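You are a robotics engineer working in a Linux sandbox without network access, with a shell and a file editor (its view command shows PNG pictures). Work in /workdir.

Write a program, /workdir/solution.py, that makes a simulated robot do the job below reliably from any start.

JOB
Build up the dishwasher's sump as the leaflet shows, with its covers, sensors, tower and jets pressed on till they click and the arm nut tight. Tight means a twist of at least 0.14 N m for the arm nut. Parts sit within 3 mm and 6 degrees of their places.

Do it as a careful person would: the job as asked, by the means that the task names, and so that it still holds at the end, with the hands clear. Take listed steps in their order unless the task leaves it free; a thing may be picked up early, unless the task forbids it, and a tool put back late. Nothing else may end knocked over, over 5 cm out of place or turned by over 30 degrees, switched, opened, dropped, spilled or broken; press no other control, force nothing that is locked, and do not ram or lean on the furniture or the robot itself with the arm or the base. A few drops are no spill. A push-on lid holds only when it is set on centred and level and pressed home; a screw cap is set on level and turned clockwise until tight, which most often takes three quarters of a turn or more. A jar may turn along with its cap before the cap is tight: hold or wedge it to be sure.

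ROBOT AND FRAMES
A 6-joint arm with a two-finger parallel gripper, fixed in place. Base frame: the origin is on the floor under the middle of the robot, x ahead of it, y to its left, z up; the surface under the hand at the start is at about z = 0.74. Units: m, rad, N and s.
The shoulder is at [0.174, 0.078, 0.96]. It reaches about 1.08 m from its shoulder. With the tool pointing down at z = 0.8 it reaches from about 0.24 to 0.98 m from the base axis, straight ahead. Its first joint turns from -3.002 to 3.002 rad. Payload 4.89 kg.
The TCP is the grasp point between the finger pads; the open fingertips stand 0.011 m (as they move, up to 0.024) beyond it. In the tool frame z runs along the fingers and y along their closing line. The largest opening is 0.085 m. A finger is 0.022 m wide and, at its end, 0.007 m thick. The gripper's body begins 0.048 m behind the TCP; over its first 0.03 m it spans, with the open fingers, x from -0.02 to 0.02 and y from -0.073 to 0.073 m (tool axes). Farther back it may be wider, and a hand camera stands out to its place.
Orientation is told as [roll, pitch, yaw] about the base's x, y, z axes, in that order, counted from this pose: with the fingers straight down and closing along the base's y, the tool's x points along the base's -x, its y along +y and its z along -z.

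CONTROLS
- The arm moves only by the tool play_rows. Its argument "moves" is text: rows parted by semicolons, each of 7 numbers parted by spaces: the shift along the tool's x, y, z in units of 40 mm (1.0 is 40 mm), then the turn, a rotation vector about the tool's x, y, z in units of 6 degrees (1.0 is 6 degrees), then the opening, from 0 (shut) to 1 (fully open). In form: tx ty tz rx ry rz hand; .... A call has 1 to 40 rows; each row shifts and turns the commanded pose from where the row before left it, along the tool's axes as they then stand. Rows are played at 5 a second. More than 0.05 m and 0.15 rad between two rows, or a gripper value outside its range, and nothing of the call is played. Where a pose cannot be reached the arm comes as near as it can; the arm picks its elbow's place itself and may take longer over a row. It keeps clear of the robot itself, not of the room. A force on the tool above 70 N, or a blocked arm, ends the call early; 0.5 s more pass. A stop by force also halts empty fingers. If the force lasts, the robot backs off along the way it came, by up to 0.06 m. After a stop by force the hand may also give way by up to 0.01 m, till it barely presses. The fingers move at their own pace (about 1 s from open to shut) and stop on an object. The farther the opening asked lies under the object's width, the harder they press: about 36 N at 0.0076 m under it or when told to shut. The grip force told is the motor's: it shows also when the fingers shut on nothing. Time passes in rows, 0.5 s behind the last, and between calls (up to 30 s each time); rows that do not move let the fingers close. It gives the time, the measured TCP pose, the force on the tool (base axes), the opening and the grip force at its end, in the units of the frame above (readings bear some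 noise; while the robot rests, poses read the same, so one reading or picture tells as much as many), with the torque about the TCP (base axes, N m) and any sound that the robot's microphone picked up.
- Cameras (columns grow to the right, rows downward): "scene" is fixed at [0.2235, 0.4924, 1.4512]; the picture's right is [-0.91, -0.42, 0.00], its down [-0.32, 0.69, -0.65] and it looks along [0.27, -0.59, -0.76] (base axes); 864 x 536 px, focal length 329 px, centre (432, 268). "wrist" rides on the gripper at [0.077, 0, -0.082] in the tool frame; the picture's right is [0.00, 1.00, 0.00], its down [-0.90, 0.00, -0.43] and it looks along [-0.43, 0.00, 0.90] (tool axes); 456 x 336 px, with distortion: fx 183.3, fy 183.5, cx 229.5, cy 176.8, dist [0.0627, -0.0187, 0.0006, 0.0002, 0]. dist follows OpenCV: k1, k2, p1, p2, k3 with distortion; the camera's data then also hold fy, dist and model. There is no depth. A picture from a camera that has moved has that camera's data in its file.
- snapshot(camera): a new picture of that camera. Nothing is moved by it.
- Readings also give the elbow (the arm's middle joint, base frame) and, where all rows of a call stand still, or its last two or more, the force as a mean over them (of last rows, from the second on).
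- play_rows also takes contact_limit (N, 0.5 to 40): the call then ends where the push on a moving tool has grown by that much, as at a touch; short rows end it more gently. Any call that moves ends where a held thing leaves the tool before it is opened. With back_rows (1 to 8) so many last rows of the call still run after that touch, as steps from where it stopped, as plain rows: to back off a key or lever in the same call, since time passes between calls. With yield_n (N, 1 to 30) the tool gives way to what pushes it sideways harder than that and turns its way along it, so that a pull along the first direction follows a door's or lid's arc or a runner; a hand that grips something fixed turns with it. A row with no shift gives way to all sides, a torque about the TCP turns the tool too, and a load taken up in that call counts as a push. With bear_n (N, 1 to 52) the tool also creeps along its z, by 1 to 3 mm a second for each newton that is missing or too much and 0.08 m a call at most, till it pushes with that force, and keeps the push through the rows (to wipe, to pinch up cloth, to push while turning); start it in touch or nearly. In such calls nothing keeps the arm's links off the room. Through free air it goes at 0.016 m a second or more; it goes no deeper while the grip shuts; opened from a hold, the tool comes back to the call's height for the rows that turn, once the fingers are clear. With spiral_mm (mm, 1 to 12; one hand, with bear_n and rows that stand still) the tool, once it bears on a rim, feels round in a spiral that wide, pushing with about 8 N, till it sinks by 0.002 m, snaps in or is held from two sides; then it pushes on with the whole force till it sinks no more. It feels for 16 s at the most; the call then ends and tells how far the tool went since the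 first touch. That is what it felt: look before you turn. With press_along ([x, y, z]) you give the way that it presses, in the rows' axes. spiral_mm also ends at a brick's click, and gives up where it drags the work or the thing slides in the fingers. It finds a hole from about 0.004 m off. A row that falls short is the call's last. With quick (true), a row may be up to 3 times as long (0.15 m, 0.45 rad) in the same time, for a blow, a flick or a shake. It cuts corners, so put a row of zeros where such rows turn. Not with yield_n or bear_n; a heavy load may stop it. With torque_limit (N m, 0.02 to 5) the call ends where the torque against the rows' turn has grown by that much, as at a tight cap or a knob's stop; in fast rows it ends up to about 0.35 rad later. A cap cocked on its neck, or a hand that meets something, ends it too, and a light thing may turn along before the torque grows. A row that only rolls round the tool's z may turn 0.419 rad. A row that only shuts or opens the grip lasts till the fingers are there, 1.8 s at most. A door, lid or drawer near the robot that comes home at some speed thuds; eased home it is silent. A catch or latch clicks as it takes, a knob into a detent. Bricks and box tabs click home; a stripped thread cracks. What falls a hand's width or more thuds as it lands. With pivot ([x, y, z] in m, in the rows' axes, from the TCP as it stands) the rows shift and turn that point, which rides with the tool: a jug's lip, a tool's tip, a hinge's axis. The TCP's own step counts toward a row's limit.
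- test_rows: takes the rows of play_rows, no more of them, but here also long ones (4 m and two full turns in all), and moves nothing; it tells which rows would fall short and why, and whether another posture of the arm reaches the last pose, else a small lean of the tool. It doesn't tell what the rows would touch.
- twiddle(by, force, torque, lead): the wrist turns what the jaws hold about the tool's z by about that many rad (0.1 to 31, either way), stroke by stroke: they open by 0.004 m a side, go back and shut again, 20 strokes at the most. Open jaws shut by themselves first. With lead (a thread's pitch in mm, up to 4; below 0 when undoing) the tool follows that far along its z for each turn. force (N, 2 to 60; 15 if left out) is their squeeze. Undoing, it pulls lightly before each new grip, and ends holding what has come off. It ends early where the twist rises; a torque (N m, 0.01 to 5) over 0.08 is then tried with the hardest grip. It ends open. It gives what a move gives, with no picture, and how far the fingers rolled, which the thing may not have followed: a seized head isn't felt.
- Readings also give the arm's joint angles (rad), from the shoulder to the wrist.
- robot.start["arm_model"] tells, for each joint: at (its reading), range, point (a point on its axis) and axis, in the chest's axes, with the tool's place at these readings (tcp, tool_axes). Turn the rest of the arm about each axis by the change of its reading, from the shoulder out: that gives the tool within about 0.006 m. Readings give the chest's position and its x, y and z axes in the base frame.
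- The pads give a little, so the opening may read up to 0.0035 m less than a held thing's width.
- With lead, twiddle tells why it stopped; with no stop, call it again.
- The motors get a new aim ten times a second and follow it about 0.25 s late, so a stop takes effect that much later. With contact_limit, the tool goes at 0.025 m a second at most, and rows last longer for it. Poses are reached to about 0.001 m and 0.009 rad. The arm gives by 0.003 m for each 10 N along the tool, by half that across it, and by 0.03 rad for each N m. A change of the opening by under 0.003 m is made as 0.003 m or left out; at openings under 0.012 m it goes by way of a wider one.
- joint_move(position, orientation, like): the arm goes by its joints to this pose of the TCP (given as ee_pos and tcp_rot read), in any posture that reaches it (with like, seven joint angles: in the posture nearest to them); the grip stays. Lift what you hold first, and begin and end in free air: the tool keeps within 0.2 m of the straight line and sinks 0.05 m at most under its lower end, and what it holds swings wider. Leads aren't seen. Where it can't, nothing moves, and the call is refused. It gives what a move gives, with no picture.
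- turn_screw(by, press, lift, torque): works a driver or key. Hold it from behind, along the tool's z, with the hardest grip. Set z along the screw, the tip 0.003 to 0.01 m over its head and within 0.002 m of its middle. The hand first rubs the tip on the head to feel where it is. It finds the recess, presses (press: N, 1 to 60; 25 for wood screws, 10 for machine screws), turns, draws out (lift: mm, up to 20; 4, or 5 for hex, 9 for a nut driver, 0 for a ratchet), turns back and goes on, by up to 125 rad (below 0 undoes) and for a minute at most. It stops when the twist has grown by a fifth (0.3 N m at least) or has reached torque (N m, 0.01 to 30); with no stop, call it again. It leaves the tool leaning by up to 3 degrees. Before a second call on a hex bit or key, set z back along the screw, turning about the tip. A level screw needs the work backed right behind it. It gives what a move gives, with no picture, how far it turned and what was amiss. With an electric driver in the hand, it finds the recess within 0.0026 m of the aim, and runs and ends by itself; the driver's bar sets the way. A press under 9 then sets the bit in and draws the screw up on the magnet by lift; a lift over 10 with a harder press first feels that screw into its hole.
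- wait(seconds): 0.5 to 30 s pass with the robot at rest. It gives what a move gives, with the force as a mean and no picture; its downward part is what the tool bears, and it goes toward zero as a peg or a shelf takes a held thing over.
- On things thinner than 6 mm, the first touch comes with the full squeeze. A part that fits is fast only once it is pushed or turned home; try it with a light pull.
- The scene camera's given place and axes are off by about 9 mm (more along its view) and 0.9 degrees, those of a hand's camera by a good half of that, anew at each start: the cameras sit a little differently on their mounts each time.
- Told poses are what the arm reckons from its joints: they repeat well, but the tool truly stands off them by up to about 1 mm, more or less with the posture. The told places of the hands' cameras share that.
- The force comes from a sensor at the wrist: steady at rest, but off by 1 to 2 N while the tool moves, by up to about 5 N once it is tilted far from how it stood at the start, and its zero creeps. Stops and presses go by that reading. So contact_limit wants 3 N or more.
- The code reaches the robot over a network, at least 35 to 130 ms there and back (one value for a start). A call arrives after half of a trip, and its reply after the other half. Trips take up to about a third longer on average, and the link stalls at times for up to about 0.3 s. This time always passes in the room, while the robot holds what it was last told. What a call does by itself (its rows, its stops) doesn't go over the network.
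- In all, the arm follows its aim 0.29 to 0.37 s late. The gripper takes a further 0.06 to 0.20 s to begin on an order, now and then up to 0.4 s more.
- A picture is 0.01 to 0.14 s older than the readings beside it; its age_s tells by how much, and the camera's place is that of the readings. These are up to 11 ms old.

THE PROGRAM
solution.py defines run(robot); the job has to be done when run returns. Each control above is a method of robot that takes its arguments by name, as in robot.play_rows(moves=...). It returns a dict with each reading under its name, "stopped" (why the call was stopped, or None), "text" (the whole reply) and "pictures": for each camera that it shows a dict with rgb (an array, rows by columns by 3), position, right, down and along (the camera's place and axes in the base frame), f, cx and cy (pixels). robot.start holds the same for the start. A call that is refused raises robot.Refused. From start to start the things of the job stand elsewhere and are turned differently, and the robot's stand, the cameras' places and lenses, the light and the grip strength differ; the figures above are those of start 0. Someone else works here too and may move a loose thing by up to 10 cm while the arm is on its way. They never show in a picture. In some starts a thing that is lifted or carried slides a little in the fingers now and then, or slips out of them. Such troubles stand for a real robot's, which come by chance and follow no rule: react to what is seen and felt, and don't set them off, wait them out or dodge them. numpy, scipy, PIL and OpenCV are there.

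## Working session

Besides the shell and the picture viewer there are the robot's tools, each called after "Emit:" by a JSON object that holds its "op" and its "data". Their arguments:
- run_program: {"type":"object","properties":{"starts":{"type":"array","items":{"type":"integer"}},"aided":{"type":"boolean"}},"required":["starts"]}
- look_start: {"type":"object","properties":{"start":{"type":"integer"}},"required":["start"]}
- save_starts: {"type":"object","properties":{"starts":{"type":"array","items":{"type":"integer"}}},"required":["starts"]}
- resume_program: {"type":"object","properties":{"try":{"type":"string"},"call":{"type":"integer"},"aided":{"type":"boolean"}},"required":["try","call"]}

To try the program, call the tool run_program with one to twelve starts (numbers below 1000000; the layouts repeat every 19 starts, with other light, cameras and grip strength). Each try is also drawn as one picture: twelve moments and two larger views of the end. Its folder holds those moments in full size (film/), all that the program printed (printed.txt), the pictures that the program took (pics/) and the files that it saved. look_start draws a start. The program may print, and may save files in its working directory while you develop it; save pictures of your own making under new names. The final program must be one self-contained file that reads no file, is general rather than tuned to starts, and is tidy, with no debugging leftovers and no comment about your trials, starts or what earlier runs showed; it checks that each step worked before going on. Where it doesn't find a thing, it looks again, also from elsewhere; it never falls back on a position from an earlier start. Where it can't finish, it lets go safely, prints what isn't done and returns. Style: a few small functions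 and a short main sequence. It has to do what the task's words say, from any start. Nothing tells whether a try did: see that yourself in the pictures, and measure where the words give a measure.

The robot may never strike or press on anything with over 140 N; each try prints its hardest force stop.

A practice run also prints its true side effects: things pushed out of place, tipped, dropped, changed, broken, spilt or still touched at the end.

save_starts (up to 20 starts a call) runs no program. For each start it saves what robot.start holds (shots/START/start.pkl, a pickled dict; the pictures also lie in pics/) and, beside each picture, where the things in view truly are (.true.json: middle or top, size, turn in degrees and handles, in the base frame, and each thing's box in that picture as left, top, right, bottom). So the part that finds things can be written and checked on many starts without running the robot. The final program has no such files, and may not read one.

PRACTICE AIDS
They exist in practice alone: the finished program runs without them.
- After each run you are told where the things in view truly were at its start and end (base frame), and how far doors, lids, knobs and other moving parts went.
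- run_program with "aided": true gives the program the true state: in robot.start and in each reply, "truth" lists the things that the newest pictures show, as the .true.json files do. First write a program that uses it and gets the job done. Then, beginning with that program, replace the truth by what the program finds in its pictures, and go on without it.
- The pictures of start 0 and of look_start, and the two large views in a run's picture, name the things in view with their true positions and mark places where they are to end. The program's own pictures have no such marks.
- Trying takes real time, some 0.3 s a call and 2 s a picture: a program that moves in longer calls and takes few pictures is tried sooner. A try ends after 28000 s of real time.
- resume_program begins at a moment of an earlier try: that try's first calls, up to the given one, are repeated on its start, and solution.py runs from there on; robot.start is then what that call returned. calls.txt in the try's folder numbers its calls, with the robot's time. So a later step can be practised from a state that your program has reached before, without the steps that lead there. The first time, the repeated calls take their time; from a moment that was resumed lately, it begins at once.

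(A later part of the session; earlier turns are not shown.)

Emit:
{"op": "run_program", "data": {"starts": [0,1,2,5,6,7,12,16], "aided": true}}

```text
start 0: the program ran to its end; ended at 567 s after 309 calls; force stops 0; side effects: none; picture: runs/019_start0/film.png
truly, at the start (base frame, m): dishwasher sump middle [0.648, 0.182, 0.767], turned -87.0 degrees; check valve middle [0.612, -0.233, 0.757], turned 26.0 degrees; drain rotor middle [0.73, -0.028, 0.758], turned -90.0 degrees; flood float middle [0.664, -0.013, 0.754], turned 49.0 degrees; diverter gear middle [0.824, -0.283, 0.744], turned 13.0 degrees; diverter disc middle [0.818, -0.145, 0.751], turned -90.0 degrees; fine filter middle [0.671, 0.481, 0.768], turned -109.0 degrees; flat screen middle [0.805, 0.44, 0.758], turned -90.0 degrees; coarse filter middle [0.685, 0.398, 0.766], turned -90.0 degrees; arm bearing middle [0.59, 0.519, 0.747], turned 93.0 degrees; short spray arm middle [0.71, 0.568, 0.755], turned 0.0 degrees; valve cap middle [0.767, -0.32, 0.75], turned -39.0 degrees; drain cover middle [0.727, -0.111, 0.754], turned 169.0 degrees; float stop middle [0.668, -0.299, 0.747], turned 151.0 degrees; soil sensor middle [0.708, -0.231, 0.757], turned -3.0 degrees; heat probe middle [0.72, -0.19, 0.751], turned 80.0 degrees
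truly, at the end (base frame, m): dishwasher sump middle [0.648, 0.182, 0.767], turned -87.0 degrees; check valve middle [0.612, -0.233, 0.757], turned 26.0 degrees; drain rotor middle [0.73, -0.028, 0.758], turned -90.0 degrees; flood float middle [0.664, -0.013, 0.754], turned 49.0 degrees; diverter disc middle [0.818, -0.145, 0.751], turned -90.0 degrees; fine filter middle [0.671, 0.481, 0.769], turned -109.0 degrees; flat screen middle [0.805, 0.44, 0.758], turned -90.0 degrees; coarse filter middle [0.685, 0.398, 0.766], turned -90.0 degrees; short spray arm middle [0.647, 0.182, 0.845], turned 56.0 degrees; valve cap middle [0.767, -0.32, 0.75], turned -39.0 degrees; drain cover middle [0.727, -0.111, 0.754], turned 169.0 degrees; soil sensor middle [0.708, -0.231, 0.757], turned -3.0 degrees; heat probe middle [0.719, -0.191, 0.751], turned -127.0 degrees; spray tower middle [0.647, 0.182, 0.816], turned 82.0 degrees; arm nut middle [0.647, 0.182, 0.858], turned 110.0 degrees; end jet middle [0.578, 0.081, 0.855], turned -148.0 degrees
sim 567 wall 2383 X grip twist [0.09, 0.03, 0.08, 0.11, 0.08, 0.07, 0.1, 0.12] False
X end -86.9 [('short spray', 94, 56.0, 0), ('spray tower', 32, 82.0, 0), ('arm nut', 111, 110.0, 0)]

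start 1: the program ran to its end; ended at 166 s after 85 calls; force stops 1, the hardest at 70 N; side effects: none; picture: runs/019_start1/film.png
truly, at the start (base frame, m): dishwasher sump middle [0.742, 0.284, 0.767], turned -85.0 degrees; check valve middle [0.78, -0.035, 0.757], turned -139.0 degrees; drain rotor middle [0.816, 0.085, 0.758], turned 19.0 degrees; flood float middle [0.755, 0.065, 0.754], turned -90.0 degrees; diverter gear middle [0.918, -0.117, 0.748], turned -90.0 degrees; diverter disc middle [0.918, -0.045, 0.751], turned -90.0 degrees; fine filter middle [0.785, 0.585, 0.768], turned -90.0 degrees; flat screen middle [0.905, 0.54, 0.758], turned -90.0 degrees; coarse filter middle [0.785, 0.498, 0.766], turned -90.0 degrees; arm bearing middle [0.718, 0.597, 0.747], turned 76.0 degrees; short spray arm middle [0.81, 0.668, 0.755], turned 0.0 degrees; valve cap middle [0.91, -0.205, 0.75], turned 49.0 degrees; drain cover middle [0.83, 0.005, 0.754], turned -90.0 degrees; float stop middle [0.854, -0.205, 0.747], turned -148.0 degrees; soil sensor middle [0.726, -0.054, 0.757], turned -134.0 degrees; heat probe middle [0.793, -0.072, 0.751], turned -91.0 degrees
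truly, at the end (base frame, m): dishwasher sump middle [0.742, 0.284, 0.767], turned -85.0 degrees; check valve middle [0.78, -0.035, 0.757], turned -139.0 degrees; drain rotor middle [0.816, 0.085, 0.758], turned 18.0 degrees; flood float middle [0.755, 0.065, 0.754], turned -90.0 degrees; diverter gear middle [0.918, -0.117, 0.748], turned -90.0 degrees; diverter disc middle [0.918, -0.045, 0.751], turned -90.0 degrees; fine filter middle [0.785, 0.584, 0.769], turned -90.0 degrees; flat screen middle [0.905, 0.54, 0.758], turned -90.0 degrees; coarse filter middle [0.785, 0.498, 0.766], turned -90.0 degrees; short spray arm middle [0.743, 0.284, 0.845], turned -101.0 degrees; valve cap middle [0.91, -0.205, 0.75], turned 49.0 degrees; drain cover middle [0.83, 0.005, 0.754], turned -90.0 degrees; float stop middle [0.854, -0.205, 0.747], turned -148.0 degrees; soil sensor middle [0.726, -0.054, 0.757], turned -135.0 degrees; heat probe middle [0.795, -0.072, 0.751], turned -5.0 degrees; spray tower middle [0.743, 0.284, 0.816], turned -101.0 degrees
sim 166 wall 696 Traceback (most recent call last):
ValueError: operands could not be broadcast together with shapes (0,) (7,)

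start 2: the program ran to its end; ended at 492 s after 263 calls; force stops 0; side effects: none; picture: runs/019_start2/film.png
truly, at the start (base frame, m): dishwasher sump middle [0.656, 0.188, 0.767], turned -95.0 degrees; check valve middle [0.613, -0.173, 0.757], turned -75.0 degrees; drain rotor middle [0.73, -0.028, 0.758], turned -90.0 degrees; flood float middle [0.655, -0.035, 0.754], turned -90.0 degrees; diverter gear middle [0.818, -0.217, 0.748], turned -90.0 degrees; diverter disc middle [0.818, -0.145, 0.751], turned -90.0 degrees; fine filter middle [0.681, 0.488, 0.768], turned -89.0 degrees; flat screen middle [0.802, 0.445, 0.758], turned -89.0 degrees; coarse filter middle [0.708, 0.391, 0.766], turned -112.0 degrees; arm bearing middle [0.604, 0.368, 0.747], turned -105.0 degrees; short spray arm middle [0.705, 0.572, 0.755], turned 1.0 degrees; valve cap middle [0.683, -0.204, 0.754], turned -106.0 degrees; drain cover middle [0.73, -0.095, 0.754], turned -90.0 degrees; float stop middle [0.732, -0.312, 0.747], turned 168.0 degrees; soil sensor middle [0.722, -0.146, 0.757], turned 89.0 degrees; heat probe middle [0.618, -0.296, 0.747], turned -110.0 degrees
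truly, at the end (base frame, m): dishwasher sump middle [0.656, 0.188, 0.767], turned -95.0 degrees; check valve middle [0.613, -0.173, 0.757], turned -76.0 degrees; drain rotor middle [0.73, -0.028, 0.758], turned -90.0 degrees; flood float middle [0.655, -0.035, 0.754], turned -90.0 degrees; diverter gear middle [0.818, -0.217, 0.748], turned -90.0 degrees; diverter disc middle [0.818, -0.145, 0.751], turned -90.0 degrees; fine filter middle [0.681, 0.488, 0.769], turned -89.0 degrees; flat screen middle [0.802, 0.445, 0.758], turned -89.0 degrees; coarse filter middle [0.708, 0.391, 0.766], turned -112.0 degrees; short spray arm middle [0.656, 0.187, 0.845], turned 48.0 degrees; valve cap middle [0.683, -0.204, 0.754], turned -106.0 degrees; drain cover middle [0.73, -0.095, 0.754], turned -90.0 degrees; float stop middle [0.732, -0.312, 0.747], turned 168.0 degrees; soil sensor middle [0.722, -0.146, 0.757], turned 89.0 degrees; heat probe middle [0.618, -0.296, 0.747], turned -110.0 degrees; spray tower middle [0.656, 0.188, 0.816], turned 175.0 degrees
sim 492 wall 2044 X grip twist [0.07, 0.07, 0.13, 0.11, 0.06, 0.07, 0.0, 0.1] False
X end -95.0 [('short spray', 94, 48.0, 0), ('spray tower', 32, 175.0, 0), ('arm nut', 111, -161.0, 0), ('end jet', 108, -169.0, 0)]

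start 5: the program ran to its end; ended at 429 s after 155 calls; force stops 0; side effects: none; picture: runs/019_start5/film.png
truly, at the start (base frame, m): dishwasher sump middle [0.668, 0.274, 0.767], turned -86.0 degrees; check valve middle [0.653, -0.173, 0.753], turned 13.0 degrees; drain rotor middle [0.73, 0.072, 0.758], turned -90.0 degrees; flood float middle [0.655, 0.065, 0.754], turned -90.0 degrees; diverter gear middle [0.771, -0.201, 0.744], turned 170.0 degrees; diverter disc middle [0.818, -0.045, 0.751], turned -90.0 degrees; fine filter middle [0.685, 0.585, 0.768], turned -90.0 degrees; flat screen middle [0.805, 0.54, 0.758], turned -90.0 degrees; coarse filter middle [0.685, 0.498, 0.766], turned -90.0 degrees; arm bearing middle [0.592, 0.6, 0.747], turned -90.0 degrees; short spray arm middle [0.71, 0.668, 0.755], turned 0.0 degrees; valve cap middle [0.717, -0.202, 0.75], turned 85.0 degrees; drain cover middle [0.73, -0.03, 0.754], turned 9.0 degrees; float stop middle [0.709, -0.133, 0.751], turned -56.0 degrees; soil sensor middle [0.608, -0.162, 0.753], turned -22.0 degrees; heat probe middle [0.639, -0.23, 0.747], turned -42.0 degrees
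truly, at the end (base frame, m): dishwasher sump middle [0.668, 0.274, 0.767], turned -86.0 degrees; check valve middle [0.653, -0.173, 0.753], turned 13.0 degrees; drain rotor middle [0.73, 0.072, 0.758], turned -90.0 degrees; flood float middle [0.655, 0.065, 0.754], turned -90.0 degrees; diverter gear middle [0.771, -0.201, 0.744], turned 170.0 degrees; diverter disc middle [0.818, -0.045, 0.751], turned -90.0 degrees; fine filter middle [0.685, 0.585, 0.769], turned -89.0 degrees; flat screen middle [0.805, 0.54, 0.758], turned -90.0 degrees; coarse filter middle [0.685, 0.498, 0.766], turned -90.0 degrees; short spray arm middle [0.668, 0.274, 0.846], turned -85.0 degrees; valve cap middle [0.717, -0.202, 0.75], turned 85.0 degrees; drain cover middle [0.73, -0.03, 0.754], turned 9.0 degrees; float stop middle [0.709, -0.133, 0.751], turned -56.0 degrees; soil sensor middle [0.608, -0.162, 0.753], turned -22.0 degrees; heat probe middle [0.639, -0.23, 0.747], turned -42.0 degrees; spray tower middle [0.668, 0.273, 0.818], turned -81.0 degrees
sim 421 wall 1559 Traceback (most recent call last):
<run_path>.Failure: the arm nut could not be fitted

start 6: the program ran to its end; ended at 506 s after 263 calls; force stops 0; side effects: none; picture: runs/019_start6/film.png
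truly, at the start (base frame, m): dishwasher sump middle [0.668, 0.279, 0.767], turned 12.0 degrees; check valve middle [0.78, -0.06, 0.757], turned -90.0 degrees; drain rotor middle [0.78, 0.072, 0.758], turned -90.0 degrees; flood float middle [0.654, 0.052, 0.754], turned 175.0 degrees; diverter gear middle [0.868, -0.117, 0.748], turned -90.0 degrees; diverter disc middle [0.868, -0.045, 0.751], turned -90.0 degrees; fine filter middle [0.735, 0.585, 0.768], turned -90.0 degrees; flat screen middle [0.855, 0.54, 0.758], turned -90.0 degrees; coarse filter middle [0.735, 0.498, 0.766], turned -90.0 degrees; arm bearing middle [0.626, 0.589, 0.747], turned -46.0 degrees; short spray arm middle [0.76, 0.668, 0.755], turned 0.0 degrees; valve cap middle [0.753, -0.114, 0.754], turned -40.0 degrees; drain cover middle [0.78, 0.005, 0.754], turned -90.0 degrees; float stop middle [0.67, -0.046, 0.751], turned 81.0 degrees; soil sensor middle [0.689, -0.109, 0.757], turned 54.0 degrees; heat probe middle [0.815, -0.241, 0.747], turned -146.0 degrees
truly, at the end (base frame, m): dishwasher sump middle [0.668, 0.279, 0.767], turned 12.0 degrees; check valve middle [0.78, -0.06, 0.757], turned -90.0 degrees; drain rotor middle [0.78, 0.072, 0.758], turned -90.0 degrees; flood float middle [0.654, 0.052, 0.754], turned 175.0 degrees; diverter disc middle [0.868, -0.045, 0.751], turned -90.0 degrees; fine filter middle [0.735, 0.585, 0.769], turned -90.0 degrees; flat screen middle [0.855, 0.54, 0.758], turned -90.0 degrees; coarse filter middle [0.735, 0.498, 0.766], turned -90.0 degrees; short spray arm middle [0.668, 0.28, 0.845], turned 158.0 degrees; drain cover middle [0.78, 0.005, 0.754], turned -90.0 degrees; float stop middle [0.67, -0.046, 0.751], turned 81.0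 degrees; spray tower middle [0.668, 0.279, 0.816], turned 60.0 degrees; arm nut middle [0.668, 0.279, 0.858], turned 59.0 degrees; end jet middle [0.555, 0.325, 0.855], turned 95.0 degrees; blue valve tray middle [0.76, -0.02, 0.747], turned -90.0 degrees; blue filter tray middle [0.76, 0.58, 0.746], turned -90.0 degrees
sim 506 wall 2028 3, 0.13, 0.13, 0.1, 0.12, 0.08, 0.11] False
X end 11.6 [('short spray', 94, 158.0, 0), ('spray tower', 32, 60.0, 0), ('arm nut', 111, 59.0, 0), ('end jet', 108, 95.0, 0), ('end jet', 108, -130.0, 0)]

start 7: the program ran to its end; ended at 413 s after 218 calls; force stops 0; side effects: none; picture: runs/019_start7/film.png
truly, at the start (base frame, m): dishwasher sump middle [0.655, 0.197, 0.767], turned 168.0 degrees; check valve middle [0.857, -0.307, 0.753], turned 171.0 degrees; drain rotor middle [0.78, -0.028, 0.758], turned -90.0 degrees; flood float middle [0.705, -0.035, 0.754], turned -90.0 degrees; diverter gear middle [0.868, -0.217, 0.748], turned -90.0 degrees; diverter disc middle [0.868, -0.145, 0.751], turned -90.0 degrees; fine filter middle [0.766, 0.491, 0.768], turned -91.0 degrees; flat screen middle [0.855, 0.44, 0.758], turned -90.0 degrees; coarse filter middle [0.735, 0.398, 0.766], turned -90.0 degrees; short spray arm middle [0.76, 0.568, 0.755], turned 0.0 degrees; valve cap middle [0.669, -0.284, 0.75], turned 29.0 degrees; drain cover middle [0.78, -0.095, 0.754], turned -90.0 degrees; float stop middle [0.718, -0.202, 0.751], turned 109.0 degrees; soil sensor middle [0.665, -0.169, 0.757], turned 54.0 degrees; heat probe middle [0.726, -0.15, 0.751], turned 28.0 degrees; spray tower middle [0.865, -0.048, 0.788], turned -90.0 degrees
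truly, at the end (base frame, m): dishwasher sump middle [0.655, 0.197, 0.767], turned 168.0 degrees; check valve middle [0.857, -0.307, 0.753], turned 171.0 degrees; drain rotor middle [0.78, -0.028, 0.758], turned -90.0 degrees; flood float middle [0.705, -0.035, 0.754], turned -90.0 degrees; diverter gear middle [0.868, -0.217, 0.748], turned -90.0 degrees; diverter disc middle [0.868, -0.145, 0.751], turned -90.0 degrees; fine filter middle [0.766, 0.491, 0.769], turned -91.0 degrees; flat screen middle [0.855, 0.44, 0.758], turned -90.0 degrees; coarse filter middle [0.735, 0.398, 0.766], turned -90.0 degrees; short spray arm middle [0.655, 0.197, 0.845], turned -12.0 degrees; valve cap middle [0.669, -0.284, 0.75], turned 29.0 degrees; drain cover middle [0.78, -0.095, 0.754], turned -90.0 degrees; float stop middle [0.718, -0.202, 0.751], turned 109.0 degrees; soil sensor middle [0.665, -0.169, 0.757], turned 54.0 degrees; heat probe middle [0.726, -0.15, 0.751], turned 28.0 degrees; spray tower middle [0.655, 0.197, 0.816], turned -87.0 degrees
sim 413 wall 1637 X grip twist [0.03, 0.03, 0.04, 0.02, 0.04, 0.0, 0.03, 0.03] False
X end 168.2 [('short spray', 94, -12.0, 0), ('spray tower', 32, -87.0, 0)]

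start 12: the program ran to its end; ended at 467 s after 235 calls; force stops 0; side effects: none; picture: runs/019_start12/film.png
truly, at the start (base frame, m): dishwasher sump middle [0.66, 0.327, 0.767], turned -87.0 degrees; check valve middle [0.608, -0.181, 0.753], turned -131.0 degrees; drain rotor middle [0.715, 0.13, 0.758], turned 97.0 degrees; flood float middle [0.655, 0.115, 0.754], turned -90.0 degrees; diverter gear middle [0.818, -0.067, 0.748], turned -90.0 degrees; diverter disc middle [0.818, 0.005, 0.751], turned -90.0 degrees; fine filter middle [0.685, 0.635, 0.768], turned -90.0 degrees; flat screen middle [0.805, 0.59, 0.758], turned -90.0 degrees; coarse filter middle [0.685, 0.548, 0.766], turned -90.0 degrees; arm bearing middle [0.605, 0.545, 0.747], turned -68.0 degrees; short spray arm middle [0.71, 0.718, 0.755], turned 0.0 degrees; valve cap middle [0.685, -0.192, 0.75], turned -96.0 degrees; drain cover middle [0.721, 0.057, 0.754], turned 145.0 degrees; float stop middle [0.711, -0.012, 0.751], turned 107.0 degrees; soil sensor middle [0.799, -0.159, 0.753], turned -77.0 degrees; heat probe middle [0.743, -0.138, 0.747], turned -93.0 degrees
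truly, at the end (base frame, m): dishwasher sump middle [0.66, 0.327, 0.767], turned -87.0 degrees; check valve middle [0.608, -0.181, 0.753], turned -131.0 degrees; drain rotor middle [0.715, 0.13, 0.758], turned 97.0 degrees; flood float middle [0.655, 0.115, 0.754], turned -90.0 degrees; diverter gear middle [0.818, -0.067, 0.748], turned -90.0 degrees; diverter disc middle [0.818, 0.005, 0.751], turned -90.0 degrees; fine filter middle [0.685, 0.635, 0.769], turned -90.0 degrees; flat screen middle [0.805, 0.59, 0.758], turned -90.0 degrees; coarse filter middle [0.685, 0.548, 0.766], turned -90.0 degrees; short spray arm middle [0.66, 0.327, 0.845], turned -116.0 degrees; valve cap middle [0.685, -0.192, 0.75], turned -96.0 degrees; drain cover middle [0.721, 0.057, 0.754], turned 145.0 degrees; float stop middle [0.711, -0.012, 0.751], turned 107.0 degrees; soil sensor middle [0.799, -0.159, 0.753], turned -77.0 degrees; heat probe middle [0.743, -0.138, 0.747], turned -93.0 degrees; spray tower middle [0.66, 0.327, 0.816], turned -95.0 degrees
sim 467 wall 1879 X grip twist [0.22, 0.23, 0.22, 0.19, 0.21, 0.19, 0.18, 0.21] False
X end -86.6 [('short spray', 94, -116.0, 0), ('spray tower', 32, -95.0, 0)]

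start 16: the program ran to its end; ended at 526 s after 272 calls; force stops 0; side effects: none; picture: runs/019_start16/film.png
truly, at the start (base frame, m): dishwasher sump middle [0.717, 0.336, 0.767], turned -90.0 degrees; check valve middle [0.656, -0.018, 0.757], turned 68.0 degrees; drain rotor middle [0.768, 0.131, 0.758], turned -17.0 degrees; flood float middle [0.713, 0.136, 0.754], turned 81.0 degrees; diverter gear middle [0.868, -0.067, 0.748], turned -90.0 degrees; diverter disc middle [0.868, 0.005, 0.751], turned -90.0 degrees; fine filter middle [0.712, 0.629, 0.768], turned 84.0 degrees; flat screen middle [0.855, 0.59, 0.758], turned -90.0 degrees; coarse filter middle [0.735, 0.548, 0.766], turned -90.0 degrees; arm bearing middle [0.665, 0.533, 0.747], turned 64.0 degrees; short spray arm middle [0.76, 0.718, 0.755], turned 0.0 degrees; valve cap middle [0.68, -0.122, 0.75], turned 27.0 degrees; drain cover middle [0.764, 0.01, 0.754], turned 164.0 degrees; float stop middle [0.758, -0.047, 0.751], turned 1.0 degrees; soil sensor middle [0.754, -0.123, 0.753], turned -160.0 degrees; heat probe middle [0.713, -0.201, 0.747], turned -96.0 degrees
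truly, at the end (base frame, m): dishwasher sump middle [0.717, 0.336, 0.767], turned -90.0 degrees; check valve middle [0.656, -0.018, 0.757], turned 68.0 degrees; drain rotor middle [0.768, 0.131, 0.758], turned -17.0 degrees; flood float middle [0.713, 0.136, 0.754], turned 81.0 degrees; diverter gear middle [0.868, -0.067, 0.748], turned -90.0 degrees; diverter disc middle [0.868, 0.005, 0.751], turned -90.0 degrees; fine filter middle [0.712, 0.629, 0.769], turned 84.0 degrees; flat screen middle [0.855, 0.59, 0.758], turned -90.0 degrees; coarse filter middle [0.735, 0.548, 0.766], turned -90.0 degrees; short spray arm middle [0.717, 0.336, 0.845], turned 54.0 degrees; valve cap middle [0.68, -0.122, 0.75], turned 27.0 degrees; drain cover middle [0.764, 0.01, 0.754], turned 164.0 degrees; float stop middle [0.758, -0.047, 0.751], turned 1.0 degrees; soil sensor middle [0.754, -0.123, 0.753], turned -160.0 degrees; heat probe middle [0.713, -0.201, 0.747], turned -96.0 degrees; spray tower middle [0.717, 0.336, 0.816], turned -82.0 degrees
sim 526 wall 2161 X grip twist [0.14, 0.16, 0.06, 0.12, 0.14, 0.13, 0.12, 0.13] False
X end -89.9 [('short spray', 94, 54.0, 0), ('spray tower', 32, -82.0, 0)]
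```

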